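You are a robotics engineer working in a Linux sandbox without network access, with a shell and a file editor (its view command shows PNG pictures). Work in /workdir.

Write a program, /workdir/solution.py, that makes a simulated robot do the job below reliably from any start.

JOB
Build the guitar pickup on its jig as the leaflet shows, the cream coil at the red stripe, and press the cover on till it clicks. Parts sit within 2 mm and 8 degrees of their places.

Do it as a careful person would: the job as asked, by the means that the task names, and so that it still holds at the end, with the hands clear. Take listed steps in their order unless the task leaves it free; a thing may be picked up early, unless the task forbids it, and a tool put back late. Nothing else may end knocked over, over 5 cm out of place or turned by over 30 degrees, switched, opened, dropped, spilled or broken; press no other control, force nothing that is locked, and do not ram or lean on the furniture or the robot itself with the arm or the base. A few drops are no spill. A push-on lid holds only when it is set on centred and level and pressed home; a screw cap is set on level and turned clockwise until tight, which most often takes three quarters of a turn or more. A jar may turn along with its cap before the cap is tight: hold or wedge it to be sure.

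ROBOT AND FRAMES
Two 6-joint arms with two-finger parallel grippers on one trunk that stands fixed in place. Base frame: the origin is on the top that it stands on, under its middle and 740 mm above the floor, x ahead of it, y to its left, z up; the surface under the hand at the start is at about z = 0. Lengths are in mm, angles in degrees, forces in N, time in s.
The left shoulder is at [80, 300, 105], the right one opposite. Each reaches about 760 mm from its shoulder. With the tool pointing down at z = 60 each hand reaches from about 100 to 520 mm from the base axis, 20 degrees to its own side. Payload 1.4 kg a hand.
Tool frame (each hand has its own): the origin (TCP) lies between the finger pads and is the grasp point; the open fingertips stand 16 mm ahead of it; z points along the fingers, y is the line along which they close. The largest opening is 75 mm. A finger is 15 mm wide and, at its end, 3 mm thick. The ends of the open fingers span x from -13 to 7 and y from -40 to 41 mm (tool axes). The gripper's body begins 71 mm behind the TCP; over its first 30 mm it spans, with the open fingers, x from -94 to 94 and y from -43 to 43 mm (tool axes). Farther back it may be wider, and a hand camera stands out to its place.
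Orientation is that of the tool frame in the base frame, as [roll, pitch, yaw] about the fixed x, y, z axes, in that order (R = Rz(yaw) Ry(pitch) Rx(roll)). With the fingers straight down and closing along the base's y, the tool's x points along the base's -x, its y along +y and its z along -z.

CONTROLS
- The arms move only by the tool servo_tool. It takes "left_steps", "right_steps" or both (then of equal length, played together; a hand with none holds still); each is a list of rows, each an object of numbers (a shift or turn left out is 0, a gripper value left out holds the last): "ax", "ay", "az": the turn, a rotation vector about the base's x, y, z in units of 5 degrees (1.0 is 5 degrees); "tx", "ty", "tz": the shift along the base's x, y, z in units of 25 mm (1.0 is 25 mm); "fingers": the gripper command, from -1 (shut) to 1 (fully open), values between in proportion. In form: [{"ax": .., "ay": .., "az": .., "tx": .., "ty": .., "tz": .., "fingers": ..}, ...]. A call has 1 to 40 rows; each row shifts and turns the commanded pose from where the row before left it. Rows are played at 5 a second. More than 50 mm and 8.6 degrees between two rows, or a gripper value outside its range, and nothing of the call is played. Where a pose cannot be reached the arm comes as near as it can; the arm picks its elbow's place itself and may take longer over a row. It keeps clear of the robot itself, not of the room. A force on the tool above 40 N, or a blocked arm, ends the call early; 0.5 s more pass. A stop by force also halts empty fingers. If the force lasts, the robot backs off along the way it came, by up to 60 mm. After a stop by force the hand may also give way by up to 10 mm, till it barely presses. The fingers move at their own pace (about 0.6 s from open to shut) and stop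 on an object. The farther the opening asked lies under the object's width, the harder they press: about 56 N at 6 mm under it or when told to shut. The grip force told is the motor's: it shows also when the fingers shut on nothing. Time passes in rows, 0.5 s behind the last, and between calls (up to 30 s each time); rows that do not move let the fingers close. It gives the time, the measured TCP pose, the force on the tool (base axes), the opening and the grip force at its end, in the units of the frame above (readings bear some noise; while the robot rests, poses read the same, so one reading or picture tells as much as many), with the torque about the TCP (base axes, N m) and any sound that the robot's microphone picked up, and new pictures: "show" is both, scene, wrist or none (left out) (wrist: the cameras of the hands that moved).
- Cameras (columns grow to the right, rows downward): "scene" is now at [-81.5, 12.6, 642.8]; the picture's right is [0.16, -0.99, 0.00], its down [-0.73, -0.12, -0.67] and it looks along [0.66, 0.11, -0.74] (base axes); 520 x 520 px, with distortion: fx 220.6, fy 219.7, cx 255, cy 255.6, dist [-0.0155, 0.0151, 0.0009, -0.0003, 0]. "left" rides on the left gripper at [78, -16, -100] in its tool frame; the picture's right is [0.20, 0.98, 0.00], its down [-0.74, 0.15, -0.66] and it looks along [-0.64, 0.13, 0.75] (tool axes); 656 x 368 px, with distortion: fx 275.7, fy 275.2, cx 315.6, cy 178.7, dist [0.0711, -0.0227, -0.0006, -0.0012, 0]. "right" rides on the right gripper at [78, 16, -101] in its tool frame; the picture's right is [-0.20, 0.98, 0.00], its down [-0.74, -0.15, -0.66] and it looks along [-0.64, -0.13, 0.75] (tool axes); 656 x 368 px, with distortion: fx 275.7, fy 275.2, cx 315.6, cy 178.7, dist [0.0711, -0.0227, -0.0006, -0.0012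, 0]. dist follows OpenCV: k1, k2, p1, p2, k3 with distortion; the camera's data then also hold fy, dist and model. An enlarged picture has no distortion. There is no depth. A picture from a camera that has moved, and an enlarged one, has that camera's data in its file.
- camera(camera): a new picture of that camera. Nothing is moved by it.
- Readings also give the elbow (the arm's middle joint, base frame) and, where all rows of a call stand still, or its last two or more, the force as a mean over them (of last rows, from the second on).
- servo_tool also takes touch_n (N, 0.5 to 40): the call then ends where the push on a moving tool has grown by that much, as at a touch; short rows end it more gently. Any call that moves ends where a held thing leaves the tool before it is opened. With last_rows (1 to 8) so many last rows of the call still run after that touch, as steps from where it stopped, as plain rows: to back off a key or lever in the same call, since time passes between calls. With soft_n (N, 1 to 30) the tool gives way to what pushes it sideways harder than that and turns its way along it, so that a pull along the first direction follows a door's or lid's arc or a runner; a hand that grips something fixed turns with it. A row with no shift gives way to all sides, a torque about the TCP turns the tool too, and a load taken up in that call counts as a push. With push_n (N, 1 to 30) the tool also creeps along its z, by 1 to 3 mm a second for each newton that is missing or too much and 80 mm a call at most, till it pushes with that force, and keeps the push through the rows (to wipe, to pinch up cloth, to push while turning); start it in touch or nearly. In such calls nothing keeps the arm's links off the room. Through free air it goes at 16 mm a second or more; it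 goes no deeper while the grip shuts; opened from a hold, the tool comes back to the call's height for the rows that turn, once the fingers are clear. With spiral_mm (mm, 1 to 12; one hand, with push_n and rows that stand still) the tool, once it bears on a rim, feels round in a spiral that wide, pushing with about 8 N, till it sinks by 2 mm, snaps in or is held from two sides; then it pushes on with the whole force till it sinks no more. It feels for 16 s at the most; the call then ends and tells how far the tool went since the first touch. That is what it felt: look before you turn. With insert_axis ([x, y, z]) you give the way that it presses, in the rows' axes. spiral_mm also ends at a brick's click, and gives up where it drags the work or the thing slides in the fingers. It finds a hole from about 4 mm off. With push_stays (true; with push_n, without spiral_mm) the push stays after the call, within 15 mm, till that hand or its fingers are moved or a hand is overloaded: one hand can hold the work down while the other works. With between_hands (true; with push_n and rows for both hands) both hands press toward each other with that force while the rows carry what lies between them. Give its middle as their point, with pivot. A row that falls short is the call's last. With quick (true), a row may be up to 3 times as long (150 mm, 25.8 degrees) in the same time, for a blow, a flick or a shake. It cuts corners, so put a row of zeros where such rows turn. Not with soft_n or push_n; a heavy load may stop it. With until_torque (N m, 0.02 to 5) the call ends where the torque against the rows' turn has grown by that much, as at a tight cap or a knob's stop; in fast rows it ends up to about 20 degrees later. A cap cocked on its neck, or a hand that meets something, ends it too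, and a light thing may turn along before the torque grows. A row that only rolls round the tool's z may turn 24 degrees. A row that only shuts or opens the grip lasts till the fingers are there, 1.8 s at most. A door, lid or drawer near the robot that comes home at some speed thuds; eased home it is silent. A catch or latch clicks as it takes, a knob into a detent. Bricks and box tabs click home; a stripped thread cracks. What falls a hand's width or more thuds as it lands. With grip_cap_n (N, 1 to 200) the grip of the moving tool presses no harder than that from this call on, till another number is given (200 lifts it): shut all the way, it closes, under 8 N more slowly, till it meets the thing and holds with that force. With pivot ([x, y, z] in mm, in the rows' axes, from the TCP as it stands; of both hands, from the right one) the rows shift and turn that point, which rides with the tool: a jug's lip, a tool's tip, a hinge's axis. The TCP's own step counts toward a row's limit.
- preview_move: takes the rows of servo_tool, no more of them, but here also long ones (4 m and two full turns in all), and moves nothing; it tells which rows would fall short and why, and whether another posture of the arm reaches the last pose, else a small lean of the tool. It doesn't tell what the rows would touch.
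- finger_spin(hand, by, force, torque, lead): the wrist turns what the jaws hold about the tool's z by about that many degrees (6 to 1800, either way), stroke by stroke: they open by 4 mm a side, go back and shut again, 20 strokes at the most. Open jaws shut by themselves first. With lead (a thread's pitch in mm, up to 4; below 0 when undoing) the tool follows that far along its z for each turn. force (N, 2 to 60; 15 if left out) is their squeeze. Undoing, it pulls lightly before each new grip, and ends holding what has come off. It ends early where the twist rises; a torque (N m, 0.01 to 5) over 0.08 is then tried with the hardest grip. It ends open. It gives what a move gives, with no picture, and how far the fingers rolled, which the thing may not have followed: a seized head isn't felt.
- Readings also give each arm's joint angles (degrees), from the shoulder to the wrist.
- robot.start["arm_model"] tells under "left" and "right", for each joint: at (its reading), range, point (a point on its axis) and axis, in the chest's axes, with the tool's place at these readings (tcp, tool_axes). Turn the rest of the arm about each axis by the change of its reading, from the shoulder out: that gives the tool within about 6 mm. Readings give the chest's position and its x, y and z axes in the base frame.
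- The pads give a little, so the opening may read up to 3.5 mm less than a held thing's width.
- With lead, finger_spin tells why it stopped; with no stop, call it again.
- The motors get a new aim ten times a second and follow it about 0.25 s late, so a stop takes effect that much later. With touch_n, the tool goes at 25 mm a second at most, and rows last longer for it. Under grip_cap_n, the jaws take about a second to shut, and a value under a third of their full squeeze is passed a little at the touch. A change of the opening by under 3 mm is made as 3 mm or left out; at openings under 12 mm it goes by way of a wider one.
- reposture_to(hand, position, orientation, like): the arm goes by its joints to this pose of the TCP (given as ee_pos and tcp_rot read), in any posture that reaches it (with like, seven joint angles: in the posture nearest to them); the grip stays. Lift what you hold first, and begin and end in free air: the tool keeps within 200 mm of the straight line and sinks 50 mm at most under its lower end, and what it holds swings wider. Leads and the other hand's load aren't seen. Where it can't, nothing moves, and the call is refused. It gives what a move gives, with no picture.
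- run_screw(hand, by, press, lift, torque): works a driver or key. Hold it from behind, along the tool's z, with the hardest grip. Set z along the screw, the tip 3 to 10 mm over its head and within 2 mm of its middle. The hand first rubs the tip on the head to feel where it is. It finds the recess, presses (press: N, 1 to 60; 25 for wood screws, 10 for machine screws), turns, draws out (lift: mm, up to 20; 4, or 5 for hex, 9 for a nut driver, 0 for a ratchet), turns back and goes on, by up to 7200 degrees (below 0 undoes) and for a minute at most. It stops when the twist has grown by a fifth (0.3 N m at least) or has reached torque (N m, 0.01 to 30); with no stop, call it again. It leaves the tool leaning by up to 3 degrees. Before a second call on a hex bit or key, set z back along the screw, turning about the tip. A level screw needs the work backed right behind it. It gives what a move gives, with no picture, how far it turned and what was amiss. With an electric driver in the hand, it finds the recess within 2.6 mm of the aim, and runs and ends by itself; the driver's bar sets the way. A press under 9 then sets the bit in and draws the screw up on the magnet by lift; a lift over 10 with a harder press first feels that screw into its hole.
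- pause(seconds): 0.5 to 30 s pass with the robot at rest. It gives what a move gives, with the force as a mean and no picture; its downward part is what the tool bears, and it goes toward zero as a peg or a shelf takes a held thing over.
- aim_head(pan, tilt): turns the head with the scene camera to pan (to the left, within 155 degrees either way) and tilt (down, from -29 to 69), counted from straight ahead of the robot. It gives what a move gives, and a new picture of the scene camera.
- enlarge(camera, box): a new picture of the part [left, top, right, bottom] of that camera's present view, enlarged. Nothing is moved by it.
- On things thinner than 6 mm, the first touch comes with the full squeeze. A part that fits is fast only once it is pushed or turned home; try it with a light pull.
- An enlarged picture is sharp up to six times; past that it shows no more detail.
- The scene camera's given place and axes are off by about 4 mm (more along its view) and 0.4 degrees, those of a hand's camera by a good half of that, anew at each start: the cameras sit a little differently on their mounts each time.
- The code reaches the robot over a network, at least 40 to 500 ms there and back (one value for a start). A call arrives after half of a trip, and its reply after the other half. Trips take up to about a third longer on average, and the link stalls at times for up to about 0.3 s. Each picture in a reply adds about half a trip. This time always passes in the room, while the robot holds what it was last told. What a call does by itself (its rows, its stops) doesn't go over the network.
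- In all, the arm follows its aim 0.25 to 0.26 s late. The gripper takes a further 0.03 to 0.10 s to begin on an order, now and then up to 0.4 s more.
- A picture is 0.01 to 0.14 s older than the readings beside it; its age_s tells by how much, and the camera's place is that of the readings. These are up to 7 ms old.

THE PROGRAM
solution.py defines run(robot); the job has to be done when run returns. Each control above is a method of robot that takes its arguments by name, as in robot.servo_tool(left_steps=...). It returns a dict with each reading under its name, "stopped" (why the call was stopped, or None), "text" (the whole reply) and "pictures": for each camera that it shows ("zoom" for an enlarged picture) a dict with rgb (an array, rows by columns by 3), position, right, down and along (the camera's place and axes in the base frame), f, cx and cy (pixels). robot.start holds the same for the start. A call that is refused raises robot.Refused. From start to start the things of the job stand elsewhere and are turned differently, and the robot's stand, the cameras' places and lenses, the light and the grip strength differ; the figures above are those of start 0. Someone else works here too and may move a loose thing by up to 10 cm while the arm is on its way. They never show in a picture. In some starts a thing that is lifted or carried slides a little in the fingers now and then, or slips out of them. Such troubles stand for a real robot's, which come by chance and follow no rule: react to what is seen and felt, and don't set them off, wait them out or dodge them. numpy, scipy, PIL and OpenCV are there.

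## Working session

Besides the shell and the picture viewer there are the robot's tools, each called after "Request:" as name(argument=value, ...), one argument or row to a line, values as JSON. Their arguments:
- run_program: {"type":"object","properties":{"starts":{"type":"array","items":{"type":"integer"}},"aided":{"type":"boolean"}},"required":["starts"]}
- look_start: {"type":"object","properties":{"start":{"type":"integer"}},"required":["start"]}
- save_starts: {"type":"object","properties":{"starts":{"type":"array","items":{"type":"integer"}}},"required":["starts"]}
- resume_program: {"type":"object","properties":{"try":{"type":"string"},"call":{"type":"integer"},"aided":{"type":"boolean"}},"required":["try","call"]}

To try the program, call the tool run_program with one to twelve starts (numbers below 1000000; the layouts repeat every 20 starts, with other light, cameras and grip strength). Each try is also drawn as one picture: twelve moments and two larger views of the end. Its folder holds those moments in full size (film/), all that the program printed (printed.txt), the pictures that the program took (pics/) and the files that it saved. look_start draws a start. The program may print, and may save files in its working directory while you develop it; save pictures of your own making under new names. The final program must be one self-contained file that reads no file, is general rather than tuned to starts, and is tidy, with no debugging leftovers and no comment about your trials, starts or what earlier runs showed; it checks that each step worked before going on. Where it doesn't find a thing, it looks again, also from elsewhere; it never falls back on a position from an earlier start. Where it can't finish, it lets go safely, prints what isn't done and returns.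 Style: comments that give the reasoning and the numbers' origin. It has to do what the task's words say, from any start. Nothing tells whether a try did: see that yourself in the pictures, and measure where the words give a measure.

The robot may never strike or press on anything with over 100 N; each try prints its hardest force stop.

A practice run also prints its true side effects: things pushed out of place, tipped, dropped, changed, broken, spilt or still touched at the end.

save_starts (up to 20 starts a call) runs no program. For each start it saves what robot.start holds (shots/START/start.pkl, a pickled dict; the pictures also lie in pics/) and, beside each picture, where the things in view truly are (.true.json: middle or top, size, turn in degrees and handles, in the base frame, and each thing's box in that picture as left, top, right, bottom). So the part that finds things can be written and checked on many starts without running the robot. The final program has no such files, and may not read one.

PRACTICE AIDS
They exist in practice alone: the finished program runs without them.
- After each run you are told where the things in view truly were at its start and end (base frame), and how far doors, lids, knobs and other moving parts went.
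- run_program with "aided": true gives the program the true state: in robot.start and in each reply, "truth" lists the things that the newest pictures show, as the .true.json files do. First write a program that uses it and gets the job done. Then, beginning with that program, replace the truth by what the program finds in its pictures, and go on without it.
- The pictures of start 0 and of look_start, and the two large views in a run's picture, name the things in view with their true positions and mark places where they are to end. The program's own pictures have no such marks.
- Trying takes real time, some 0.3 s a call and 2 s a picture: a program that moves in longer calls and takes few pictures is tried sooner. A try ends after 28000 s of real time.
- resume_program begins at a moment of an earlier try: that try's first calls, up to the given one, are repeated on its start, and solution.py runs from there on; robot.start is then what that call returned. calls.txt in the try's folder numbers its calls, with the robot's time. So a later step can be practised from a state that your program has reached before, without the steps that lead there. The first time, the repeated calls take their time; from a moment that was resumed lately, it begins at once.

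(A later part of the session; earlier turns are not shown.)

```bash
cd /workdir; cat dev/src/g_find.py
```

```text
# ---------------------------------------------------------------- finding things

NEAR_CORNER, FAR_CORNER = np.array([60, -560]), np.array([540, 560])   # the table before both hands


def tiles_of(view):
    """Overlapping boxes, a sixth of the view wide, that cover the table."""
    X = np.array([(x, y, 0) for x, y in itertools.product(*np.linspace(NEAR_CORNER, FAR_CORNER, 40).T)])
    uv, w = view.pixel(X).clip(0, view.size), int(view.size[0] / 6) + 1

    def starts(values):
        return np.linspace(values.min(), values.max() - w, int(np.ceil((np.ptp(values) - 6) / (w - 6)))).astype(int).tolist()

    return [[left, top, left + w, top + w] for top in starts(uv[:, 1])
            for left in starts(uv[np.abs(uv[:, 1] - top - w / 2) < w / 2 + 1, 0])]


def overhead(views, scale=1.75):
    """Pictures taken from one place, joined and redrawn as if the camera looked straight down on the
    table, at scale pixels to the millimetre: as many as the scene camera has when enlarged six times."""
    eye = views[0].p
    size = np.round((FAR_CORNER - NEAR_CORNER)[::-1] * scale).astype(int)
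    f, c, R = scale * eye[2], (FAR_CORNER - eye[:2])[::-1] * scale, np.c_[-EY, -EX, -EZ]
    total = np.zeros((size[1], size[0], 4), np.float32)
    for view in views:
        H = matrix(view.f, view.c) @ view.T[:3, :3].T @ R @ np.linalg.inv(matrix(f, c))
        # Each picture fades out toward its border, so that seams make no edges.
        u, v = (np.minimum(np.arange(n), np.arange(n)[::-1]).clip(0, 25).astype(np.float32) for n in view.size)
        weighted = np.dstack([view.rgb, np.ones_like(view.rgb[..., 0])]) * np.outer(v, u)[..., None]
        total += cv2.warpPerspective(weighted, H, tuple(size), flags=cv2.INTER_CUBIC | cv2.WARP_INVERSE_MAP)
    top = View(dict(rgb=(total[..., :3] / np.maximum(total[..., 3:], 1)).round().clip(0, 255), f=f, cx=c[0], cy=c[1],
                    position=eye, right=R[:, 0], down=R[:, 1], along=R[:, 2]))
    top.foreign = grown(np.pad(total[2:-2, 2:-2, 3] < 1, 2, constant_values=True), 4)
    return top


def matrix(f, c):
    return np.array([[f, 0, c[0]], [0, f, c[1]], [0, 0, 1]])


def grown(mask, by):
    return cv2.dilate(mask.astype(np.uint8), cv2.getStructuringElement(cv2.MORPH_ELLIPSE, (2 * int(by) + 1,) * 2))


def blobs(mask, least):
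    """The pixels (column, row) of each connected part of the mask with more than least of them, largest first."""
    n, labels, stats, _ = cv2.connectedComponentsWithStats(mask.astype(np.uint8))
    area = stats[:, cv2.CC_STAT_AREA]
    return [np.argwhere(labels == k)[:, ::-1] for k in np.argsort(-area) if k and area[k] > least]


class Relief:
    """How high the table is covered, in cells of 1 mm."""

    def __init__(self, bodies=()):
        self.heights = np.zeros(FAR_CORNER - NEAR_CORNER, np.float32)
        tops = [carry(body.T, corners) for body in bodies for _, _, corners in body.shape.solids]
        for X in sorted(tops, key=lambda X: X[:, 2].max()):
            self.cover(X, X[:, 2].max())
        # What stands right at a wall is not to count as standing on it.
        self.heights = cv2.erode(self.heights, np.ones((3, 3)))
        for board in (body for body in bodies if body.shape is POLE_BOARD.shape):
            for x, y in RACK_HOLES:
                self.cover(carry(board.T, circle(3.6, 0, x, y)), BOARD_TOP)

    def cover(self, X, height):
        outline = cv2.convexHull(np.round((X[:, :2] - NEAR_CORNER)[:, ::-1]).astype(np.int32))
        cv2.fillConvexPoly(self.heights, outline, float(height))

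    def over(self, X):
        """The points' heights over what lies under them."""
        cell = np.round(X[..., :2] - NEAR_CORNER).astype(int).clip(0, np.array(self.heights.shape) - 1)
        return X[..., 2] - self.heights[cell[..., 0], cell[..., 1]]

    gap = over

    def landings(self, body, eye):
        """The poses along the line of sight at which the body rests on something, the highest first."""
        X = body.skin()
        way = (eye - body.p) / (eye - body.p)[2]
        lifts = np.arange(56, -0.1, -0.5) - X[:, 2].min()
        gaps = self.over(X + lifts[:, None, None] * way).min(1)
        runs = itertools.groupby(range(len(gaps)), lambda k: abs(gaps[k]) < 0.8)
        best = [min(run, key=lambda k: abs(gaps[k])) for close, run in runs if close]
        return [nudged(body.T, np.r_[(lifts[k] - gaps[k]) * way, 0, 0, 0]) for k in best]

    def bears(self, body):
        """Whether the body's middle lies over or between the places where it touches something; a tilted
        body needs a prop as well."""
        X = body.skin()
        slack = 0.6 + 0.06 * body.shape.radius   # what an error of 3.5 degrees makes
        touching = np.min([self.over(X + d) for d in circle(2.5, 0, n=6)], axis=0) < slack
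        if not touching.any() or not lies_flat(body.T) and np.ptp(X[touching, 2]) < slack + 1:
            return False
        hull = cv2.convexHull(X[touching, :2].astype(np.float32))
        return cv2.pointPolygonTest(hull, tuple(body.p[:2].tolist()), True) > -slack / 2


CHANCE = 0.3   # how well a model's edges are confirmed in clutter where the thing is not


def unexplained(view, shrink, known, blind=()):
    """The view's maps without the edges of the known things, and empty where no part can be."""
    maps = view.maps(shrink, blind)
    known = [body for body in known if view.shows(body)]
    masks = np.zeros((8,) + maps.shape[1:], np.uint8)
    for body in known:
        E = body.shape.edges[seen_rows(view, body, [(other, 0.2) for other in known], 3000)]
        ends = [view.pixel(carry(body.T, E[:, :3] + k * body.shape.step / 2 * E[:, 3:6])) for k in SIGNS]
        for _, _, corners in body.shape.solids:
            hull = cv2.convexHull(view.pixel(carry(body.T, corners)).astype(np.float32))[:, 0]
            ends = np.r_[ends[0], hull], np.r_[ends[1], np.roll(hull, 1, 0)]
        way = way_of((ends[1] - ends[0])[:, ::-1] * [1, -1])
        lines = np.round((np.stack(ends, 1).clip(-9999, 9999) + 0.5) / shrink - 0.5).astype(np.int32)
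        for k, mask in enumerate(masks):
            cv2.polylines(mask, lines[(way - k + 1) % 8 < 3], False, 1, int(np.clip(2 * view.scale(body.p) / shrink, 3, 7)))
    maps[:8] = np.where(masks, np.minimum(maps[:8], CHANCE), maps[:8])
    maps[:, cv2.resize(view.foreign, maps.shape[:0:-1], interpolation=cv2.INTER_NEAREST) > 0] = 0
    return maps


def sightings(view, maps, shrink, shape, turns, cells, reach):
    """Rough poses with one of these turns, the best first, at which the maps show the shape within reach
    mm of the cells."""
    out, body = [], Body(np.eye(4), shape)
    for centre in cells:
        r = reach * view.scale(centre)
        scores = []
        for R in turns:
            body.T = pose(R, centre)
            X, which, weight = template(view, [body], (), 70, -r)
            scores.append(shift_scores(maps, view.pixel(X), which, weight, r, shrink))
        scores = np.array(scores)
        for score, u, v in peaks(scores.max(0), 60, 0.2):
            p = view.on_level(view.pixel(centre) + shrink * (np.array([u, v]) - scores.shape[1] // 2), centre[2])
            out.append((score, pose(turns[scores[:, v, u].argmax()], p)))
    kept = []
    for score, T in sorted(out, key=lambda sighting: -sighting[0]):
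        # One thing makes many peaks: the best three stand for it.
        apart = norm(np.reshape([other[:3, 3] for other in kept], (-1, 3)) - T[:3, 3])
        if apart.min(initial=99) > 2.5 and (apart < 1.3 * shape.radius).sum() < 3:
            kept.append(T)
    return kept


def lies_flat(T):
    return np.abs(T[2, :3]).max() > np.cos(np.radians(3))


def levelled(R):
    """R, tipped till the axis that is nearest to upright is quite so."""
    up = R[:, np.abs(R[2]).argmax()]
    up = up * np.sign(up[2])
    return turn(unit(cross(up, EZ)) * angle(up, EZ)) @ R


def streak(view, maps, shrink, pole, screens):
    """A pole's side mirrors the room as stripes along it, which can outshine its outline. Gives how well (0 to 1)
    such stripes fill the pole and end round it, and the pose within 2.5 mm at which they do so best."""
    axis = pole.T[:3, 2]
    across = cross(axis, unit(view.p - pole.p))
    along, aside = np.array(list(itertools.product(np.arange(-12, 13, 1.5), (-4.5, -3.6, -2, -1, 0, 1, 2, 3.6, 4.5)))).T
    X = pole.p + np.outer(along, axis) + np.outer(aside, unit(across))
    clear, middle = ~hidden(view, X, screens) & view.sees(X), np.abs(aside) < 3
    zones = [clear & zone for zone in (middle & (np.abs(along) < 8), ~middle, middle & (along > 10), middle & (along < -10))]
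    if norm(across) < 0.6 or zones[0].sum() < 15:
        return 0.0, pole.T
    way = way_of(np.diff(view.pixel([pole.p, pole.p + axis]), axis=0)[:, ::-1] * [1, -1]).repeat(len(X))
    within, *around = (shift_scores(maps, view.pixel(X[zone]), way, np.ones(zone.sum()), 2.5 * view.scale(pole.p), shrink)
                       for zone in zones if zone.any())
    score, u, v = peaks(within - np.max(around, axis=0), 1, -2)[0]
    uv = view.pixel(pole.p) + shrink * (np.array([u, v]) - len(within) // 2)
    return score, pose(pole.T[:3, :3], view.on_level(uv, pole.p[2]))


def judge(view, maps, shrink, thing, relief, screens):
    """Fits a roughly placed thing, lets it come to rest, and notes how sure (0 to 1) the sighting is."""
    flat = lies_flat(thing.T)
    cov = spread(2, 0.2 if flat else 8, 4, 0.3)
    Fit({thing: cov}, [(view, thing, ())], (5, 4, 3, 2.5) if flat else (7, 6, 5, 4, 3, 2.5))
    best = 0.0, thing.T
    for thing.T in relief.landings(thing, view.p):
        fit = Fit({thing: cov}, [(view, thing, screens)], (3, 2.5, 2))
        X, which, weight = template(view, [thing], screens, 200)
        # Any straight edge confirms one side of a thing, so the weaker side counts twice.
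        left = (X - thing.p) @ cross(thing.T[:3, thing.kind.half.argmax()], thing.p - view.p) > 0
        sides = [shift_scores(maps, view.pixel(X[side]), which[side], weight[side], 0, shrink).item() for side in (left, ~left)]
        fresh = (sum(sides) + min(sides)) / 3
        if thing.kind is POLE and abs(thing.T[2, 2]) < 0.5:
            stripes, T = streak(view, maps, shrink, thing, screens)
            log('     streak %.2f %.2f' % (fresh, stripes)) if os.environ.get('V') else 0  #D
            # A highlight may lie 2 mm off the middle, so a fair outline tells the place better.
            fresh, thing.T = max(fresh, stripes), T if stripes > fresh + 0.25 else thing.T
        # What is hidden tells little either way. Lying poles and tilted things are rarer, and have
        # more ways to fit by chance.
        sure = CHANCE + ((fit.share[thing] + 2 * fresh) / 3 - CHANCE) * share_in_sight(view, thing, screens) ** 0.5
        sure -= 0.2 * (not relief.bears(thing))
        sure -= 0.03 * (not flat) if thing.kind is not POLE else 0.09 if not flat else 0.05 * (abs(thing.T[2, 2]) < 0.5)
        log('     ', thing.p, thing.T[2, :3], '%.2f %.2f %.2f' % (fit.share[thing], fresh, share_in_sight(view, thing, screens)), relief.bears(thing), '%.2f' % sure) if os.environ.get('V') else 0  #D
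        best = max(best, (sure, thing.T), key=lambda b: b[0])
    thing.sure, thing.T = best
    thing.cov = spread(2.5, 0.7, 3, 0.4) if flat else spread(3, 5, 4, 2)
    thing.colour = colour_of(view, thing, screens)


def colour_of(view, thing, screens=()):
    """The colour of a coil, a pole or a bar, or "other" where it has none that its kind comes in."""
    def shown(X):
        X = carry(thing.T, X)
        clear = ~hidden(view, X, [screen for screen in screens if screen[0] is not thing])
        return view.colours(view.pixel(X[clear] if clear.any() else X))

    if thing.kind is BOBBIN:
        # A cream flange is about as bright as the brightest things in a picture, a black one a fifth of that.
        rgb = shown(stadium(60, 11.5, 5.6 * np.sign((view.p - thing.p) @ thing.T[:3, 2])))
        value = np.median(rgb.mean(1)) / np.percentile(view.image[::8, ::8].mean(2), 92)
        thing.value = value  #D
        return "cream" if value > 0.5 else "black"
    if thing.kind is POLE:
        # Gold has a yellowness over 1 but for its highlights; silver has 0.5 at most, where it mirrors wood.
        up = thing.T[2, 2]
        rgb = shown(circle(1.0, 9 * np.sign(up), n=8) if abs(up) > 0.7 else np.vstack([circle(1.4, z, n=6) for z in range(-7, 8)]))
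        value = np.percentile(tints(rgb)[1], 70)
        thing.value = value  #D
        return "gold" if value > 0.66 else "silver" if value > -0.15 else "other"
    if thing.kind in (MAGNET, SPACER):
        a, b = tints(np.median(shown(np.outer(np.linspace(-25, 25, 25), EX)), axis=0))
        return "grey" if max(abs(a), abs(b)) < 0.24 else "wood" if 0.1 < a < 0.48 and 0.24 < b < 0.72 else "other"
    return None


def filling(view, seat, screens):
    """The colour of the pole in the seat's hole, or None where it is hidden or shows the coil's dark copper."""
    X = carry(seat.T, np.r_[circle(0.6, 8.5, n=4), circle(1.4, 8.5, n=10)])
    X = X[view.sees(X) & ~hidden(view, X, screens)]
    if len(X) < 9:
        return None
    rgb = np.median(view.colours(view.pixel(X)), axis=0)
    a, b = tints(rgb)
    log('   filling %.2f %.2f %.2f' % (a, b, rgb.mean() / np.percentile(view.image[::8, ::8].mean(2), 92)))  #D
    return None if a > 0.6 or rgb.mean() < 20 else "gold" if b > 0.55 else "silver"


LIKELY, DOUBTFUL = 0.45, 0.35   # how sure a sighting is that counts as a thing, or is worth a closer look


def detect(view, kind, cells, reach, known, most, clutter, blind=(), expected=()):
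    """Up to most things of that kind near the cells, the surest first. The expected poses are tried first."""
    shrink = max(1, round(np.median([view.scale(c) for c in cells]) * (0.55 if kind is POLE else 1.1)))
    maps, relief = unexplained(view, shrink, known, blind), Relief(known)
    screens = [(body, 0.2) for body in list(known) + list(blind) if view.shows(body)]
    found = []

    def weigh(poses):
        for thing in (Thing(kind, T) for T in poses):
            judge(view, maps, shrink, thing, relief, screens)
            # A plug's pin looks like a pole, but has its plug at one end; the tray's and the leaflet's lines
            # look like a bar.
            ends = carry(thing.T, np.outer(np.linspace(-16, 16, 9), EZ)) * [1, 1, 0]
            false = kind is POLE and clutter.over(ends).min() < 0 or np.mean(clutter.over(thing.skin() * [1, 1, 0]) < -20) > 0.3
            if thing.sure > DOUBTFUL and thing.colour in kind.colours and not false:
                found.append(thing)

    weigh(expected)
    for turns in kind.rests if sum(thing.sure > 0.6 for thing in found) < most else ():
        weigh(sightings(view, maps, shrink, kind.shape, turns, cells, reach)[:3 * most + 3])
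    out, taken = [], view.cover((), 2)
    for thing in sorted(found, key=lambda thing: -thing.sure):
        mask = view.cover([thing], 2)
        if len(out) < most and (mask & taken).sum() < 0.2 * mask.sum():
            out.append(thing)
            taken |= grown(mask, 1)
    return out


def find_fixtures(top, before, seated):
    """The jig and the two boards, or None. They lie flat on the table, which also sets the camera's height
    and tilt. Where they were before is tried first."""
    maps, out, screens = top.maps(5), [], [(part, 0.2) for part in seated]
    cells = [np.array([300, y, 0.0]) for y in (-345, -115, 115, 345)]

    def fits(thing):
        return agreement(top, [thing], screens, seek(top, thing, spread(5, 0.01, 4, 0.01), [thing], screens)) > 0.5

    for k, kind in enumerate((JIG, POLE_BOARD, COIL_BOARD)):
        thing = Thing(kind, before[k].T if before else at(), steady=True)
        if not (before and fits(thing)):
            thing.T = (sightings(top, maps, 5, kind.shape, kind.rests[0], cells, 150) + [at()])[0]
            if not fits(thing):
                return None
        out.append(thing)
        maps[:, top.cover([thing], 5) > 0] = 0
    free = {thing: spread(3, 0.01, 2, 0.01) for thing in out} | {top: spread(0.01, 0.4, 0.01, 5)}
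    fit = Fit(free, [(top, thing, screens) for thing in out], (4, 3, 2.5, 2, 2))
    log('fixtures', shares(fit), offset(top.T, top.told))  #D
    return out


def find_leaflet(view):
    """The leaflet as a slab: the brightest large patch, whose lower edge stands on the table."""
    light = view.image.min(2)
    X = view.on_level(np.moveaxis(np.indices(light.shape)[::-1], 0, -1), 0)
    ahead = (X[..., 0] > 300) & (np.abs(X[..., 1]) < 0.5 * X[..., 0] + 250) & (X[..., 0] < 1400)
    for uv in blobs(ahead & (light > 0.8 * np.percentile(light[ahead], 93)), 2000)[:1]:
        hull = view.on_level(cv2.convexHull(uv.astype(np.int32))[:, 0], 0)
        a, b = (hull[(hull[:, 0] + k * hull[:, 1] / 2).argmin()] for k in SIGNS)
        # It is 420 by 297 mm and leans back by 25 degrees; a little less is on the safe side.
        foot, head = (rect(60, norm(b - a) + 8, z, x=27 + 0.42 * z) for z in (0, 280))
        return [Body(at(*(a + b) / 2, np.degrees(np.arctan2(*(b - a)[[1, 0]])) - 90), Shape(9).body(foot, head, weight=0))]
    return []


def find_clutter(top, fixtures, leaflets):
    """The leads (9 mm high) and the tray (26 mm): long patches of strong red, blue or yellow. The table
    behind the leaflet's foot counts like the tray."""
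    a, b = tints(top.image)
    relief, scale = Relief(), top.scale(np.zeros(3))
    mask = np.zeros(a.shape, np.float32)
    free = (top.foreign | grown(top.cover(fixtures), 3)) == 0
    # Gold and copper are yellow too, but no part is over 90 mm long.
    for colour, least in ((a - b > 0.7, 30), (b < -0.35, 30), ((b > 1.0) & (a < 0.5), 100)):
        colour &= free
        for uv in blobs(grown(colour, 4 * scale), 300 * scale ** 2):
            if max(cv2.minAreaRect(uv.astype(np.float32))[1]) > least * scale:
                uv = uv[colour[uv[:, 1], uv[:, 0]]]
                mask[uv[:, 1], uv[:, 0]] = 26 if len(uv) > 3000 * scale ** 2 else 9
    # The tray is filled in where other things lie in it.
    mask[cv2.morphologyEx((mask > 20).astype(np.uint8), cv2.MORPH_CLOSE, np.ones((61, 61))) > 0] = 26
    top.foreign |= grown(mask > 0, 2.5 * scale)
    cells = np.moveaxis(np.indices(relief.heights.shape), 0, -1) + NEAR_CORNER
    relief.heights = top.colours(top.pixel(np.dstack([cells, relief.heights])), cv2.dilate(mask, np.ones((9, 9))))[..., 0]
    for leaflet in leaflets:
        relief.cover(carry(leaflet.T, rect(300, 440, 0, x=143)), 26)
    return relief


def robot_bases():
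    """Each arm's foot plate and column, with room for its upper arm."""
    shape = Shape(9).block(80, 200, 0, 10, weight=0).body(circle(48, 0, n=10), circle(48, 135, n=10), weight=0)
    return [Body(at(60, 300 * side), shape) for side in SIGNS]


def upper_arms():
    return [Body(at(65, 318 * side), Shape(9).body(circle(40, 90, n=10), circle(40, 400, n=10), weight=0)) for side in SIGNS]


def cells_round(p, rings):
    """The middles of 100 mm squares on the table, in so many rings round that place."""
    steps = 100 * np.arange(-rings, rings + 1)
    cells = [np.array([p[0] + x, p[1] + y, 15]) for x in steps for y in steps]
    return [c for c in sorted(cells, key=lambda c: norm(c - p)) if np.all((c[:2] > NEAR_CORNER + 30) & (c[:2] < FAR_CORNER - 30))]
```

```bash
cd /workdir; cat dev/src/h_table.py; sed -n 1,260p dev/src/i_job.py
```

```text
# ---------------------------------------------------------------- what is known of the table

# The coil board's blocks hold the baseplate, the magnet and the spacers at these places on it.
HOLDERS = {BASEPLATE: [at(-40, 45, 28.8)], MAGNET: [at(45, 45, 23)], SPACER: [at(45, -5, 23), at(45, -50, 23)]}


class Table:
    """The fixtures, the seats, the loose parts, and the walls and the clutter that are not to be touched.
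    empty has the sightings that a closer look has not confirmed."""

    def __init__(self):
        self.fixtures, self.seats, self.loose, self.walls, self.empty = [], [], [], [], []
        self.clutter = Relief()

    def seated(self):
        return [seat.part for seat in self.seats if seat.part]

    def things(self):
        return self.fixtures + self.seated() + [part for part in self.loose if part.sure > LIKELY]

    def resting(self, but=()):
        return [thing for thing in self.things() if thing.carrier is None and thing not in but]

    def bodies(self):
        """All that stands in a hand's way."""
        return self.resting() + self.walls + [self.clutter]

    def neighbours(self, part):
        """The loose parts within 12 mm of this one, the nearest first."""
        gaps = {other: other.gap(part.skin()).min() for other in self.loose if other is not part and other.sure > LIKELY}
        return sorted((other for other in gaps if gaps[other] < 12), key=gaps.get)

    def strike(self, part):
        self.loose.remove(part)
        self.empty.append(part.p)

    def board_of(self, kind):
        return self.fixtures[1 if kind in (POLE, COVER) else 2]

    def map(self, wide, top, lacking=None):
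        """Takes all anew from the scene camera's pictures. Parts are sought round their boards, and those of
        the lacking kind all over the table. Tells whether the jig and the boards were found."""
        found = find_fixtures(top, self.fixtures, self.seated())
        if found is None:
            return False
        if not self.fixtures:
            self.fixtures, self.seats = found, seats_on(found[0])
        for old, new in zip(self.fixtures, found):
            if norm(new.corners() - old.corners()).max() > 2:
                shift = new.T @ inv(old.T)
                log('FIXTURE MOVED', offset(new.T, old.T))  #D
                for thing in [old] + self.seated() * (old.kind is JIG):
                    thing.T = shift @ thing.T
        leaflets = find_leaflet(wide)
        self.walls = leaflets + robot_bases()
        top.foreign |= grown(top.cover(self.walls + upper_arms()), 3)
        self.clutter = find_clutter(top, self.fixtures, leaflets)
        before, self.loose = self.loose, []
        for kind in (BASEPLATE, MAGNET, SPACER, BOBBIN, COVER, POLE):
            most = sum(seat.kind is kind and not seat.part for seat in self.seats)
            board = self.board_of(kind)
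            expected = [board.T @ T for T in HOLDERS.get(kind, ())] or [part.T for part in before if part.kind is kind]
            cells = cells_round(board.p, 3 if kind is lacking else 1)
            if most:
                extra = 2 * (kind is POLE) + 2 * (kind is lacking)
                parts = detect(top, kind, cells, 55, self.resting(), most + extra, self.clutter, (), expected)
                for part in parts[:most] if kind is not POLE else ():
                    part.sure = max(part.sure, LIKELY + 0.01)   # a big part is in the way even if poorly seen
                self.loose += [part for part in parts if all(norm(part.p - p) > 4 for p in self.empty)]
        log('MAP', ' '.join('%s%s%.2f' % (nm(p)[:2], (p.colour or ' ')[0], p.sure) for p in self.loose))  #D
        snap(top, self.things()[3:], ())  #D
        return True

    def candidates(self, seat):
        """The loose parts that may be for this seat: the likely ones or else the doubtful, the surest first.
        Far from both its board and the jig, a sighting counts less."""
        def merit(part):
            away = min(norm(part.p - fixture.p) for fixture in (self.fixtures[0], self.board_of(part.kind)))
            return part.sure + part.checked + (part.colour == seat.colour) - max(0, away - 150) / 200

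        parts = sorted((part for part in self.loose if part.sure > DOUBTFUL and seat.takes(part)), key=merit)[::-1]
        return [part for part in parts if part.sure > LIKELY] or parts

    def open_seats(self, name):
        return [seat for seat in self.seats if seat.name == name and not seat.part]

    def intruders(self):
        """The loose parts that lie on the pickup or against it, the highest first."""
        back = inv(self.fixtures[0].T)
        parts = [part for part in self.loose if part.sure > LIKELY and
                 np.all(np.abs(carry(back, part.skin()) - 50 * EZ) < (45, 24, 27), axis=1).any()]
        return sorted(parts, key=lambda part: -part.p[2])

    def accept(self, part, seat):
        """Counts the part as seated if it sits in this seat or in one like it; tells whether it does."""
        for like in self.open_seats(seat.name):
            if like.takes(part) and like.holds(part):
                self.loose.remove(part)
                part.cov, like.part = spread(0.4, 0.2, 0.5, 0.1), part
                if part.kind is POLE:
                    part.T = like.T
                return True
        return False

    def revise(self, view, kind, place, reach, blind):
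        """Searches a hand's picture for things of that kind round the place. Each one found takes over from
        the nearest one known; gives those that were found."""
        old = [part for part in self.loose if part.kind is kind and norm((part.p - place)[:2]) < reach + kind.shape.radius]
        seen = []
        for new in detect(view, kind, [place], reach, self.resting(old), 4 if kind is POLE else max(1, len(old)),
                          self.clutter, blind, [part.T for part in old]):
            if new.sure > LIKELY:
                near = [part for part in old if part not in seen and norm((part.p - new.p)[:2]) < 6 + kind.shape.radius]
                part = min(near, key=lambda part: norm(part.p - new.p)) if near else new
                # Of the poses that look the same, the one nearest to the old keeps a chosen grip valid.
                part.T = min((new.T @ T for T in kind.alike), key=lambda T: norm(offset(T, part.T)[3:]))
                part.sure, part.cov, part.checked = new.sure, new.cov, True
                if kind is not BOBBIN:   # from above, a coil on its side hardly shows its flanges
                    part.colour = new.colour
                self.loose += [part] * (part is new)
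                seen.append(part)
        return seen

    def spare_places(self, part):
        """Poses, with costs, on free and level ground near the jig in which the part lies more as its seat
        needs it. It may be let go tilted by 22 degrees, from where it drops flat."""
        heights = np.maximum(Relief(self.resting([part]) + self.walls).heights, self.clutter.heights)
        r, jig, spots = int(part.shape.radius + 20), self.fixtures[0], []
        grid = np.array(list(itertools.product(range(150, 400, 10), range(-330, 331, 10))))
        for p in grid[np.argsort(norm(grid - jig.p[:2] + [80, 0]))]:
            i, j = p - NEAR_CORNER
            ground = heights[i - r:i + r, j - r:j + r]
            if len(spots) < 3 and np.ptp(ground) < 0.5 and ground.max() < 14 and all(norm(p - s[:2]) > 60 for s in spots):
                spots.append(np.r_[p, ground.max()])
        present = levelled(part.T[:3, :3])
        faces = [(90, 0), (0, 2)] if part.kind is POLE else [(0, 0), (22, 2), (-22, 2), (90, 5), (-90, 5)]
        turns = [(turn([0, 0, yaw_of(jig.T) + yaw]) @ turn([tip, 0, 0]), cost + abs(yaw) / 90)
                 for tip, cost in faces for yaw in (0, 45, -45, 90)] + [(present, 7)]
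        return sorted(((pose(R, spot + (0.3 - (part.shape.corners @ R[2]).min()) * EZ), cost + 0.5 * k)
                       for k, spot in enumerate(spots) for R, cost in turns), key=lambda goal: goal[1])
# ---------------------------------------------------------------- the work

SAFE = 72.0     # travelling height of the hand's lowest point: the finished pickup stands 51 mm high
PATIENCE = 2700   # seconds after which the job is given up: three times what it takes
PARKED = np.array([-75.0, 0, 100, 80, 90, 0])   # folded, and swung outward
# The joints that may take up an error, the finest first: the wrist's have short levers and little play.
TEAMS = ([YAW], [PITCH], [PITCH, YAW], [PITCH, YAW, ROLL], [ELBOW, PITCH, YAW, ROLL], [BASE, PITCH, YAW, ROLL],
         [BASE, ELBOW, PITCH, YAW, ROLL])


class Impasse(Exception):
    """There is no way to go on."""


class Course:
    """A frame that rides on the tool and the frame in the room that it is to meet, both from poses().

    span is the lever with which an error in yaw counts, 0 for a round thing."""

    def __init__(self, arm, poses, span):
        self.arm, self.poses, self.span = arm, poses, span

    def height(self):
        link, goal = self.poses()
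        return (self.arm.T @ link)[2, 3] - goal[2, 3]

    def rise(self):
        link, goal = self.poses()
        q = self.arm.q + self.arm.bias
        end = self.arm.solve(goal @ inv(link), q)
        return self.arm.rise(q if end is None else end, link)

    def crossing(self, height):
        """The true joint angles at which the way down passes that height over the goal."""
        link, goal = self.poses()
        q, v = self.arm.q + self.arm.bias, self.rise()
        for _ in range(3):
            q = q - v * ((self.arm.chain(q)[0] @ link)[2, 3] - goal[2, 3] - height)
        return q

    def go(self, height, **how):
        """A short way is left to the shoulder alone: it mends the shoulder's own slip, along the same arc."""
        dq = self.crossing(height) - self.arm.q - self.arm.bias
        if abs(self.height() - height) < 3.5 and not dq[ELBOW]:
            dq[PITCH] = 0
        self.arm.nudge(dq, together=True, **how)

    def correction(self, aim, play, slant):
        """(miss, joint steps that mend it). The miss is 1 at play mm aside or slant degrees of tilt."""
        link, goal = self.poses()
        T, J = self.arm.chain(self.crossing(aim))
        J = np.r_[J[:3] + np.radians(cross(J[3:].T, T[:3, :3] @ link[:3, 3])).T, J[3:]]
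        along = J @ self.rise()
        W = np.array([1 / play, 1 / play, 0, 1 / slant, 1 / slant, np.radians(self.span) / play])
        e = offset(goal, T @ link)
        if not self.span:
            e[3:] = np.degrees(cross((T @ link)[:3, 2], goal[:3, 2]))
        A, b = W[:, None] * (J - np.outer(along, J[2]) / along[2]), W * e
        for team in TEAMS:
            dq = np.zeros(6)
            dq[team] = np.linalg.solve(A[:, team].T @ A[:, team] + 0.01 * np.eye(len(team)), A[:, team].T @ b)
            left = b - A @ dq
            if norm(left[[0, 1, 5]]) < 0.55 and norm(left[3:5]) < 0.85:
                break
        miss = max(norm(b[[0, 1, 5]]), norm(b[3:5]))
        log('   error', e[[0, 1, 3, 4, 5]], 'h %.1f miss %.2f' % (self.height(), miss))  #D
        return miss, np.where(np.abs(dq) * norm(A.T) > 0.15, dq, 0)


class Job:
    def __init__(self, robot):
        self.robot, self.table = robot, Table()
        self.arms = [Arm(robot, hand) for hand in ("left", "right")]
        self.view, self.screens, self.stale, self.failed, self.astray = None, [], True, [], None

    # ------------------------------------------------------------ looking

    def survey(self, lacking=None):
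        """Maps the table with the scene camera, from another head pose if the first doesn't show it."""
        for arm in self.arms:
            self.park(arm)
        for pan, tilt in ((0, 60), (12, 52), (-12, 66)):
            wide = View(self.robot.aim_head(pan=pan, tilt=tilt)["pictures"]["scene"])
            top = overhead([View(self.robot.enlarge(camera="scene", box=box)["pictures"]["zoom"])
                            for box in tiles_of(wide)])
            dump('survey', self, wide, top)  #D
            if self.table.map(wide, top, lacking):
                self.stale = False
                return
        raise Impasse("the jig and the two boards are not in sight")

    def look(self, arm, points=None, least=0, near=(), sought=None):
        """Takes a picture round the points, or a wide one, and corrects the held part, the arm and the
        near things by it. A sought thing, whose place is less sure, is searched for in it."""
        view = self.view = arm.picture(points, least)
        shown = [thing for thing in self.table.things() if view.shows(thing)]
        screens = self.screens = [(body, 0.7) for body in arm.fingers + [arm.palm]] + [(thing, 0.2) for thing in shown]
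        state = freeze(self, arm, view, near, sought)  #D
        if arm.held:
            self.look_in_hand(arm, view, screens)
        marks = [thing for thing in shown if thing.steady] + list(near)
        # A board's corner alone leaves the distance open; the size of big parts settles it.
        extras = [thing for thing in shown if points is None and thing.carrier is None and thing not in marks
                  and thing.kind in (BASEPLATE, BOBBIN, COVER) and view.sees(thing.p)][:3]
        free = {thing: thing.cov for thing in list(near) + extras}
        priors, cov = {body: body.T for body in [arm, *shown, *near]}, arm.J @ arm.doubt @ arm.J.T
        for wider in (1, 6, None):
            if wider is None:
                snap(view, marks, screens, state, fit)  #D
                raise Trouble("the jig or a board is not where it was")
            fit = seek(view, arm, wider * cov, marks + extras, screens, free)
            # A true fit confirms 0.6 to 0.9 of the fixtures' edges.
            if sum(fit.count[thing] * (fit.share[thing] - 0.42) for thing in marks if thing.steady) > -4:
                break
            log('   POOR', shares(fit))  #D
            for body, T in priors.items():
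                body.T = T
        if sought:
            prior = sought.T
            seek(view, sought, sought.cov + spread(1.5, 0.5), [sought], screens)
            fit = Fit({arm: cov, sought: sought.cov} | free, [(view, body, screens) for body in marks + [sought]],
                      (4, 3, 2.5, 2), priors | {sought: prior})
        before = arm.bias  #D
        arm.trust(fit.cov[arm])
        log('   look', least, 'dbias', arm.bias - before, shares(fit), 'sd', np.sqrt(np.diag(fit.cov[arm]))[:3])  #D
        if points is None: log('   bias', arm.hand, arm.q.round(), arm.bias)  #D
        snap(view, list(fit.count) + ([arm.held] if arm.held else []), screens, state, fit)  #D
        for thing in extras:
            thing.T = priors[thing]
        if points is None:   # a wide picture can mistake edges that lie 2 mm apart
            arm.doubt += np.eye(6) * 0.25 ** 2
        return fit

    def look_in_hand(self, arm, view, screens):
        """Fits the held part close to where it was taken; where that fits worse than before, it has slid."""
        part, R = arm.held, both(arm.T[:3, :3])
        tight, loose = (R @ np.diag(np.square(sd)) @ R.T
                        for sd in ([0.2, 0.15, 0.25, 1.0, 1.5, 1.0], [2.0, 0.3, 3.0, 2.0, 9.0, 2.0]))
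        fit = Fit({part: tight}, [(view, part, screens)], priors={part: arm.T @ arm.taken})
        share, link = fit.share[part], part.link
        log('   held', offset(part.link, arm.taken), round(share, 2), int(fit.count[part]))  #D
        if share < 0.8 * part.share:
            fit = seek(view, part, loose, [part], screens)
            log('   slid?', offset(part.link, arm.taken), round(fit.share[part], 2), int(fit.count[part]))  #D
            if fit.share[part] > share + (0.2 if part.kind is POLE else 0.08):
                log('   SLID')  #D
                arm.taken, part.share = part.link, fit.share[part]
            else:
                part.link = link

    def refine(self, arm, part):
        """Takes a close picture of the part; tells whether a big one is in it about where it was thought."""
        before = part.T
        fit = self.look(arm, part.p + circle(part.shape.radius + 14, 0), 280, sought=None if part.kind is POLE else part)
        if fit.share[part] > 0.55:
            part.checked, part.sure = True, 1.0
            log('  found', nm(part), offset(part.T, before), round(fit.share[part], 2))  #D
        else:
            part.T = before
        return fit.share[part] > 0.55

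    def confirm(self, arm, part):
        """Finds the part anew with the camera of the hand that hovers over it, and the big parts beside it,
        which the fingers have to pass. One that isn't there is struck off the map, unless it has been seen
        from close by and is now half hidden."""
        self.look(arm)
        for other in self.table.neighbours(part):
            if other.kind is not POLE and not other.checked and self.view.sees(other.p, 30):
                self.refine(arm, other)
        if self.refine(arm, part):
            return True
        before = part.T  #D
        dump('inspect', self, arm, part)  #D
        seen = self.table.revise(self.view, part.kind, part.p, 25, arm.fingers + [arm.palm])
        log('  revised', part in seen, offset(part.T, before), [(p.colour, round(p.sure, 2), round(getattr(p, 'value', 0), 2)) for p in seen])  #D
        snap(self.view, seen, ())  #D
        if part in seen or part.checked and share_in_sight(self.view, part, self.screens) < 0.65:
            return True
        self.table.strike(part)
        return False

    def locate(self, part, seat):
        """Fits the part to the last picture: in the seat, or else standing out of it or tipped. Tells whether
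        it is there in one of these ways."""
        screens = [screen for screen in self.screens if screen[0] is not part]
        if part.kind is POLE:
            starts = [(raised(seat.T, h), spread(0.15, 0.7, 1, 0.8)) for h in (0, 2.5, 5, 7.5, 10, 12.5)]
        else:
            tips = [(k * roll, 0, 0) for roll in (8, 18) for k in SIGNS] + [(0, k * pitch, 0) for pitch in (3, 7) for k in SIGNS]
            starts = [(seat.T, spread(0.5, 0.7, 1, 0.3))]
            for T in (seat.T @ pose(turn(tip)) for tip in tips):
                sunk = part.shape.corners[:, 2].min() - (part.shape.corners @ T[2, :3]).min()
                starts.append((raised(T, sunk), spread(1.2, 5, 2, 1)))
        results = []
        for part.T, cov in starts:
            share = Fit({part: cov}, [(self.view, part, screens)], (5, 4, 3, 2.5, 2)).share[part]
            log('     locate', offset(part.T, seat.T), round(share, 2))  #D
            # A part that is askew has more ways to fit by chance.
            results.append((share + 0.07 * (not results), share, part.T))
        _, share, part.T = max(results, key=lambda result: result[0])
        part.cov = spread(0.7, 2, 1.5, 0.5)
        snap(self.view, [part], self.screens)  #D
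        log('  PLACED', offset(part.T, seat.T), round(share, 2))  #D
        if part.kind is POLE and (seat.holds(part) or share < 0.55):
            # Of a seated pole little more shows than of the hole's own rim, so its colour has to tell.
            part.T = seat.T
            return filling(self.view, seat, screens) == seat.colour
        return share > 0.5 and colour_of(self.view, part, screens) == seat.colour

    def inspect(self, seat):
        """Looks at the pickup from above for a part that has gone astray, and may have fallen on it or into place."""
        arm = self.hover(seat.T[:3, 3])
        if arm is None:
            return
        self.look(arm, None, 0, seat.supports())
        self.look(arm, carry(self.table.fixtures[0].T, rect(130, 90, 40)), 200, seat.supports())
        dump('astray', self, arm, seat)  #D
        for like in self.table.open_seats(seat.name):
            part = Thing(seat.kind, like.T)
            part.colour, part.checked = seat.colour, True
            if self.locate(part, like):
                self.table.loose = [other for other in self.table.loose
                                    if other.kind is not part.kind or norm(other.p - part.p) > 10] + [part]
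                self.table.accept(part, like)
                return
        self.table.revise(self.view, seat.kind, seat.T[:3, 3], 50, arm.fingers + [arm.palm])

    def sweep(self, seat, cells):
        """Searches these squares with the hands' cameras."""
        for cell in cells:
            arm = self.hover(cell)
            if arm:
                self.look(arm)
                self.look(arm, cell + circle(70, 0), 300)
                dump('sweep', self, arm, cell)  #D
                seen = self.table.revise(self.view, seat.kind, cell, 55, arm.fingers + [arm.palm])
                log('SWEEP', cell, [(p.colour, p.p, round(p.sure, 2)) for p in seen])  #D
                if any(seat.takes(part) for part in seen):
                    return False
        return True

    # ------------------------------------------------------------ moving

    def outline(self, arm, opening=None):
        """Points on the hand and on what it holds, in tool axes."""
        X = hand_points(max(arm.opening, opening or 0))[0]
        return np.r_[X, carry(arm.held.link, arm.held.shape.corners)] if arm.held else X

    def lifted(self, arm, q, X):
        """These joint angles, with the hand raised till its lowest point is at the travelling height."""
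        for _ in range(12):
            lack = SAFE - carry(arm.chain(q)[0], X)[:, 2].min()
            if lack < 1:
                break
            q = q + min(lack, 15) * arm.rise(q)
        return q

    def travel(self, arm, goal, opening=None, then=()):
        """Goes up and over, to the travelling height above these true joint angles. Where the leaflet or the
        robot is in the way, the arm folds for the swing."""
```

```bash
cd /workdir; sed -n 260,600p dev/src/i_job.py; cat dev/src/j_run.py
```

```text
        robot is in the way, the arm folds for the swing."""
        for other in self.arms:
            if other is not arm and not then:
                self.park(other)
        X = self.outline(arm, opening)
        a, b = self.lifted(arm, arm.q + arm.bias, X), self.lifted(arm, goal, X)

        def room(q):
            return min(clearance(carry(arm.chain(q)[0], X), self.table.walls).min(), arm.room(q))

        for fold in (0, 0.3, 0.6, 1):
            c, d = (q + fold * (PARKED - q) * [0, 1, 1, 1, 0, 0] for q in (a, b))
            over = [self.lifted(arm, q, X) for q in np.linspace(c, d, 9)]
            if min(room(q) for q in over) > min(11, room(a) - 1, room(b) - 1):
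                break
        if fold: log('FOLDED', fold)  #D
        arm.follow([a] + over[::2] + [b, *then], opening)

    def park(self, arm):
        """Folds the arm and swings it outward, out of the scene camera's and the other arm's way."""
        if np.abs(arm.q - PARKED).max() > 10:
            self.travel(arm, np.r_[arm.q[BASE], PARKED[1:]], then=[PARKED])

    def hover(self, place):
        """Brings the nearest hand that gets there over the place, open, for a look. Gives its arm, or None."""
        X = hand_points(OPEN)[0]
        for arm in sorted(self.arms, key=lambda arm: norm(arm.points[BASE] - place)):
            out = (place - arm.points[BASE]) * [1, 1, 0]
            for lean, back in ((0, 0), (15, 20), (-20, -15), (25, 60), (-30, -40)):
                T = pose(tool_down(np.degrees(np.arctan2(out[1], out[0])), lean),
                         place * [1, 1, 0] - back * unit(out) + (SAFE + TIP + 4) * EZ)
                q = arm.posture(T)
                if q is not None and q[ELBOW] > 14 and min(arm.room(q), clearance(carry(T, X), self.table.walls).min()) > 11:
                    self.travel(arm, q, OPEN)
                    return arm
        return None

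    def steer(self, course, hover, aim, play, slant, look):
        """Brings the course's way down true, hover mm over its goal. The readings guide the joints, but
        only a picture ends it. Gives up where a big miss does not shrink."""
        arm, blind, misses = course.arm, 1, []
        for _ in range(40):
            miss, dq = course.correction(aim, play, slant)
            height = course.height()
            placed = -1.5 < height - hover < 3.5
            if blind and (miss * play < 2.5 and placed or blind > 2):
                look()
                blind = 0
                continue
            if miss < 1 and placed:
                return True
            misses.append(miss * play)
            if len(misses) > 4 and min(misses[-4:]) > max(5, 0.7 * misses[-5]):
                break
            blind += 1
            # The elbow raises or lowers the hand by 5 mm a degree, so it needs room underneath.
            room = 6 if dq[ELBOW] or miss * play > 4 else 0
            if height < hover - 1.5 + room / 2 or miss < 1:
                course.go(hover + 0.5 + room)
            else:
                climb = hover + 0.5 + room - height - arm.J[2] @ dq
                arm.nudge(dq + course.rise() * climb * (not -2.5 - room < climb < 1.5))
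        return False

    def settle(self, course, height, within):
        """Goes to that height. The shoulder sticks and slips by 1.5 mm, so a long way is aimed short."""
        band = course.arm.band.copy()
        for _ in range(6):
            left = course.height() - height
            if abs(left) < within:
                return
            course.go(height + (1.6 - within) * (left > 4), pace=0.6)
        course.arm.band = band   # something bears, which is no friction to be learned

    def bear_down(self, course):
        """Goes down slowly, aiming 3.5 mm under the goal, till the part bears on something."""
        for k in range(4):
            before = course.height()
            course.go(-3.5, pace=0.4, learn=False)
            if course.height() < -0.3 or k and before - course.height() < 0.4:
                break

    # ------------------------------------------------------------ taking and placing

    def take(self, part, grip):
        """Closes the hand, which hovers over the part, on it."""
        arm = grip.arm
        # A lying pole's highlight would draw a loose fit aside.
        shift = 0.35 if part.kind is POLE and abs(part.T[2, 2]) < 0.5 else 0.7
        part.cov = spread(shift, 0.5, 1.0, 0.15) if lies_flat(part.T) else spread(shift, 1.5, 1.0, 0.5)
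        course = Course(arm, lambda: (TIPS, part.T @ grip.link @ TIPS), 25)

        def look(least=280):
            return self.look(arm, np.r_[part.corners(), carry(part.T @ grip.link, [TIP * EZ])], least, [part])

        def watch():
            fit = look()
            if part.kind is not POLE and fit.count[part] > 15 and fit.share[part] < 0.25:
                raise Trouble("the part is no longer there")

        depth = part.corners()[:, 2].max() - course.poses()[1][2, 3]
        for _ in range(3):
            if not self.steer(course, depth + 7, 0, 0.9, 2.5, watch):
                raise Trouble("the hand does not come over the part")
            self.settle(course, 0, grip.slack)
            watch()
            self.settle(course, 0, grip.slack + 0.3)
            if course.correction(0, 2.5, 6)[0] < 1 and course.height() < grip.slack + 1:
                break
            log('AGAIN')  #D
            course.go(depth + 8)
        else:
            raise Trouble("the fingers do not come down round the part")
        arm.grip(0)
        log('  closed', arm.opening, grip.width)  #D
        # The pads give, so that the opening reads 1 to 2 mm under the width.
        if not max(1.5, grip.width - 3.5) < arm.opening < grip.width + 1.5:
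            arm.grip(grip.opening)
            raise Trouble("the fingers have not closed on the part")
        part.T = arm.T @ grip.settled(part, inv(arm.T) @ part.T)
        part.cov = spread(0.4, 1.0, 1.0, 0.2)
        part.share, part.origin = look(200).share[part], part.T
        part.ride(arm)
        arm.held, arm.taken, arm.width = part, part.link, arm.opening
        log('  link', offset(part.link, inv(grip.link)), round(part.share, 2))  #D

    def bring(self, arm, goals, leniences):
        """Carries the held part over the best of the goals, and gives that."""
        part = arm.held
        for lenience in leniences:
            best = best_place(arm, part.kind, inv(part.link), arm.width + 1, goals, self.table.bodies(), lenience)
            if best:
                break
        else:
            raise Trouble("there is no way to set the part down")
        if lenience: log('LENIENT', lenience)  #D
        _, goal, alike = best
        arm.taken = part.link = part.link @ inv(alike)
        self.travel(arm, arm.posture(goal @ inv(part.link)))
        return goal

    def release(self, arm):
        """Opens the fingers 2.5 mm to each side of the part and draws them up clear of it."""
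        part, arm.held = arm.held, None
        part.ride(None)
        arm.grip(min(OPEN, arm.width + 6.5))
        if arm.adrift:
            arm.resync()
        arm.nudge(22 * arm.rise(arm.q + arm.bias, TIPS), pace=1.2, together=True)

    def set_aside(self, arm):
        part = arm.held
        goal = self.bring(arm, self.table.spare_places(part) + [(part.origin, 12)], (0, 1, 3, 50))
        log('ASIDE', goal[:3, 3], goal[2, :3])  #D
        self.look(arm)
        course = Course(arm, lambda: (part.link, goal), 0 if part.kind is POLE else 15)
        self.steer(course, 12, 0, 2.0, 3.0, lambda: self.look(arm))
        self.settle(course, 0.3, 1.0)
        self.release(arm)
        part.T, part.cov, part.checked = pose(levelled(goal[:3, :3]), part.p), spread(4, 1.5, 5, 2), False
        part.T = (Relief(self.table.resting([part])).landings(part, part.p + EZ) + [part.T])[0]

    def place(self, arm, seat):
        """Sets the held part into its seat. One that comes to lie askew stays a loose part."""
        part = arm.held
        drop = self.bring(arm, seat.goals(), (0, 0.8, 1.6))[2, 3] - seat.T[2, 3]
        foot = at(z=part.shape.corners[:, 2].min())
        course = Course(arm, lambda: (part.link @ foot, seat.T @ foot), 0 if part.kind is POLE else part.kind.half[0])
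        near = seat.supports()
        self.look(arm, None, 0, near)
        if part.kind is BOBBIN:
            part.colour = colour_of(self.view, part, self.screens)
            if part.colour != seat.colour:
                raise Trouble("this is the other coil")

        def look():
            return self.look(arm, np.r_[part.corners(), carry(seat.parent.part.T, rect(84, 36, 0))], 200, near)

        arm.clicked = False
        for _ in range(3):
            if not self.steer(course, seat.hover, seat.aim, seat.play, 2.0 if part.kind is POLE else 1.3, look):
                raise Trouble("the part does not come over its place")
            if drop:
                self.settle(course, drop, 1.3)
            else:
                self.bear_down(course)
            arm.doubt += np.eye(6) * 0.15 ** 2
            look()
            course.correction(drop, 1, 1)  #D
            if course.height() < seat.caught and (part.kind is not COVER or self.press(arm)):
                break
            log('NOT IN')  #D
            if arm.adrift:
                arm.resync()
            course.go(seat.hover + 1)
        else:
            raise Trouble("the part does not go in")
        if part.kind is COVER:   # the click has told that it is home
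            part.T = seat.T
            self.table.accept(part, seat)
            return self.release(arm)
        self.release(arm)
        arm.grip(OPEN)   # narrow fingers can hide the part
        part.T = seat.T
        look()
        dump('placed', self, arm, part, seat)  #D
        if not self.locate(part, seat):
            raise Trouble("the part is not to be seen in its place")
        self.table.accept(part, seat)

    def press(self, arm):
        """Presses the held cover down, ever harder, till it clicks; a push fit takes 24 N at the most."""
        for force in (10, 20, 30):
            try:
                arm.adrift = True
                arm.play([arm.aim] * 8, push_n=force, push_stays=True)
            except Trouble:
                if not arm.clicked:
                    raise
            if arm.clicked:
                break
        return arm.clicked

    # ------------------------------------------------------------ the whole job

    def source(self, seat):
        """The parts that may be for this seat. Where there are none, it looks ever harder."""
        board, jig = self.table.board_of(seat.kind).p, seat.T[:3, 3]
        while not (parts := self.table.candidates(seat)):
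            log('SEARCH', seat.searches)  #D
            seat.searches += 1
            if seat.searches in (1, 3, 5):
                self.table.empty = self.table.empty if seat.searches < 5 else []
                self.survey(seat.kind if seat.searches > 1 else None)
            elif seat.searches in (2, 4):
                cells = cells_round(board, 1) if seat.searches == 2 else cells_round(jig, 1) + cells_round(board, 2)[9:]
                seat.searches -= not self.sweep(seat, cells)
            else:
                raise Impasse("no %s is to be found" % seat.name)
        return parts

    def choose(self, seat):
        """(part, grip, whether it goes straight to the seat) for the next move; no grip asks for a closer look.

        What has fallen on the jig comes first. Where no grip serves both for taking and for placing, the
        part is only set aside in a better pose; where none takes it, its nearest neighbour is."""
        parts = self.table.intruders()[:1] or self.source(seat)
        options = [(part, True, 0) for part in parts if seat.takes(part)]
        options += [(part, False, 0) for part in parts + self.table.neighbours(parts[0])]
        for part, direct, lenience in options + [(part, False, by) for by in (0.8, 1.8) for part in parts]:
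            goals = seat.goals() if direct else self.table.spare_places(part)
            grip = plan(self.arms, part, goals, self.table.bodies(), self.failed, lenience)
            if grip and part.kind is POLE and not part.checked and angle((part.T @ grip.link)[:3, 2], -EZ) > 20:
                return part, None, direct   # a board's edge may hide it from a leaning hand
            if grip or not (direct or part.checked):
                return part, grip, direct
        raise Trouble("no grip takes the " + seat.name)

    def fill(self, seat):
        """One move toward filling the seat."""
        part, grip, direct = self.choose(seat)
        before = part.T
        if grip:
            arm = grip.arm
            log('grip', nm(part), part.p, part.T[2, :3], direct, arm.hand, 'cost %.1f' % grip.cost, grip.width, grip.opening, 'tool', (part.T @ grip.link)[:3, 1:3].T.ravel())  #D
            # A leaning hand sees the part only from back along its own axis.
            T = part.T @ grip.link
            q = arm.posture(T @ at(z=-60)) if angle(T[:3, 2], -EZ) > 12 else None
            self.failed.append(T)
            self.travel(arm, arm.posture(T) if q is None or arm.room(q) < 10 else q, grip.opening)
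            self.failed.pop()
        elif not (arm := self.hover(part.p)):
            return self.table.strike(part)
        if not grip: log('NO GRIP; inspecting', part.p)  #D
        if not self.confirm(arm, part) or self.table.accept(part, seat) or not grip or direct and part.colour != seat.colour:
            return
        T = part.T @ grip.link
        if norm(offset(part.T, before)[3:]) > 8 or pose_cost(arm, T, grip.opening, self.table.bodies(), grip.lenience + 0.4) is None:
            log('REPLAN')  #D
            return
        self.failed.append(T)
        self.take(part, grip)
        self.failed.pop()
        self.astray = seat
        if direct:
            self.place(arm, seat)
        else:
            self.set_aside(arm)
        self.astray = None

    def recover(self):
        """After trouble: sets down what a hand still holds, maps the table anew, and looks for a lost part on the jig."""
        for arm in self.arms:
            if arm.held and arm.holds():
                self.set_aside(arm)
            elif arm.held:
                self.table.loose.remove(arm.held)
                arm.held, self.table.empty = None, []
        if self.stale:
            self.survey()
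        if self.astray:
            self.astray.searches = 1
            self.inspect(self.astray)
            self.astray = None

    def build(self):
        for arm in self.arms:
            arm.calibrate()
        self.recover()
        while seat := next((seat for seat in self.table.seats if not seat.part), None):
            log('==', self.table.seats.index(seat), seat.name, 'try', seat.tries, 'call', self.robot.n, 't', self.robot.t, 'cpu %d' % time.process_time())  #D
            save(self, 's%d_%d.pkl' % (self.table.seats.index(seat), seat.tries), self.robot)  #D
            seat.tries += 1
            if seat.tries > 20 or max(arm.time for arm in self.arms) > PATIENCE:
                raise Impasse("the %s does not go into its place" % seat.name)
            try:
                self.recover()
                if not seat.part:
                    self.fill(seat)
            except Trouble as trouble:
                log('TROUBLE', trouble, 'call', self.robot.n)  #D
                self.stale = True

    def finish(self):
        """Sets down what is still held and folds both arms away."""
        for arm in self.arms * 3:
            try:
                if arm.held and arm.holds():
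                    self.set_aside(arm)
                arm.held = None
                self.park(arm)
            except Trouble:
                continue
def run(robot):
    robot = Counting(robot)  #D
    job = Job(robot)
    try:
        job.build()
    except Impasse as why:
        print("Stopped: %s." % why)
    job.finish()
    missing = [seat.name for seat in job.table.seats if not seat.part]
    log('END', missing, robot.t, 'cpu %d' % time.process_time(), 'MB', __import__('resource').getrusage(0).ru_maxrss // 1024)  #D
    print("Not done: " + ", ".join(missing) if missing else "The pickup is built.")
```

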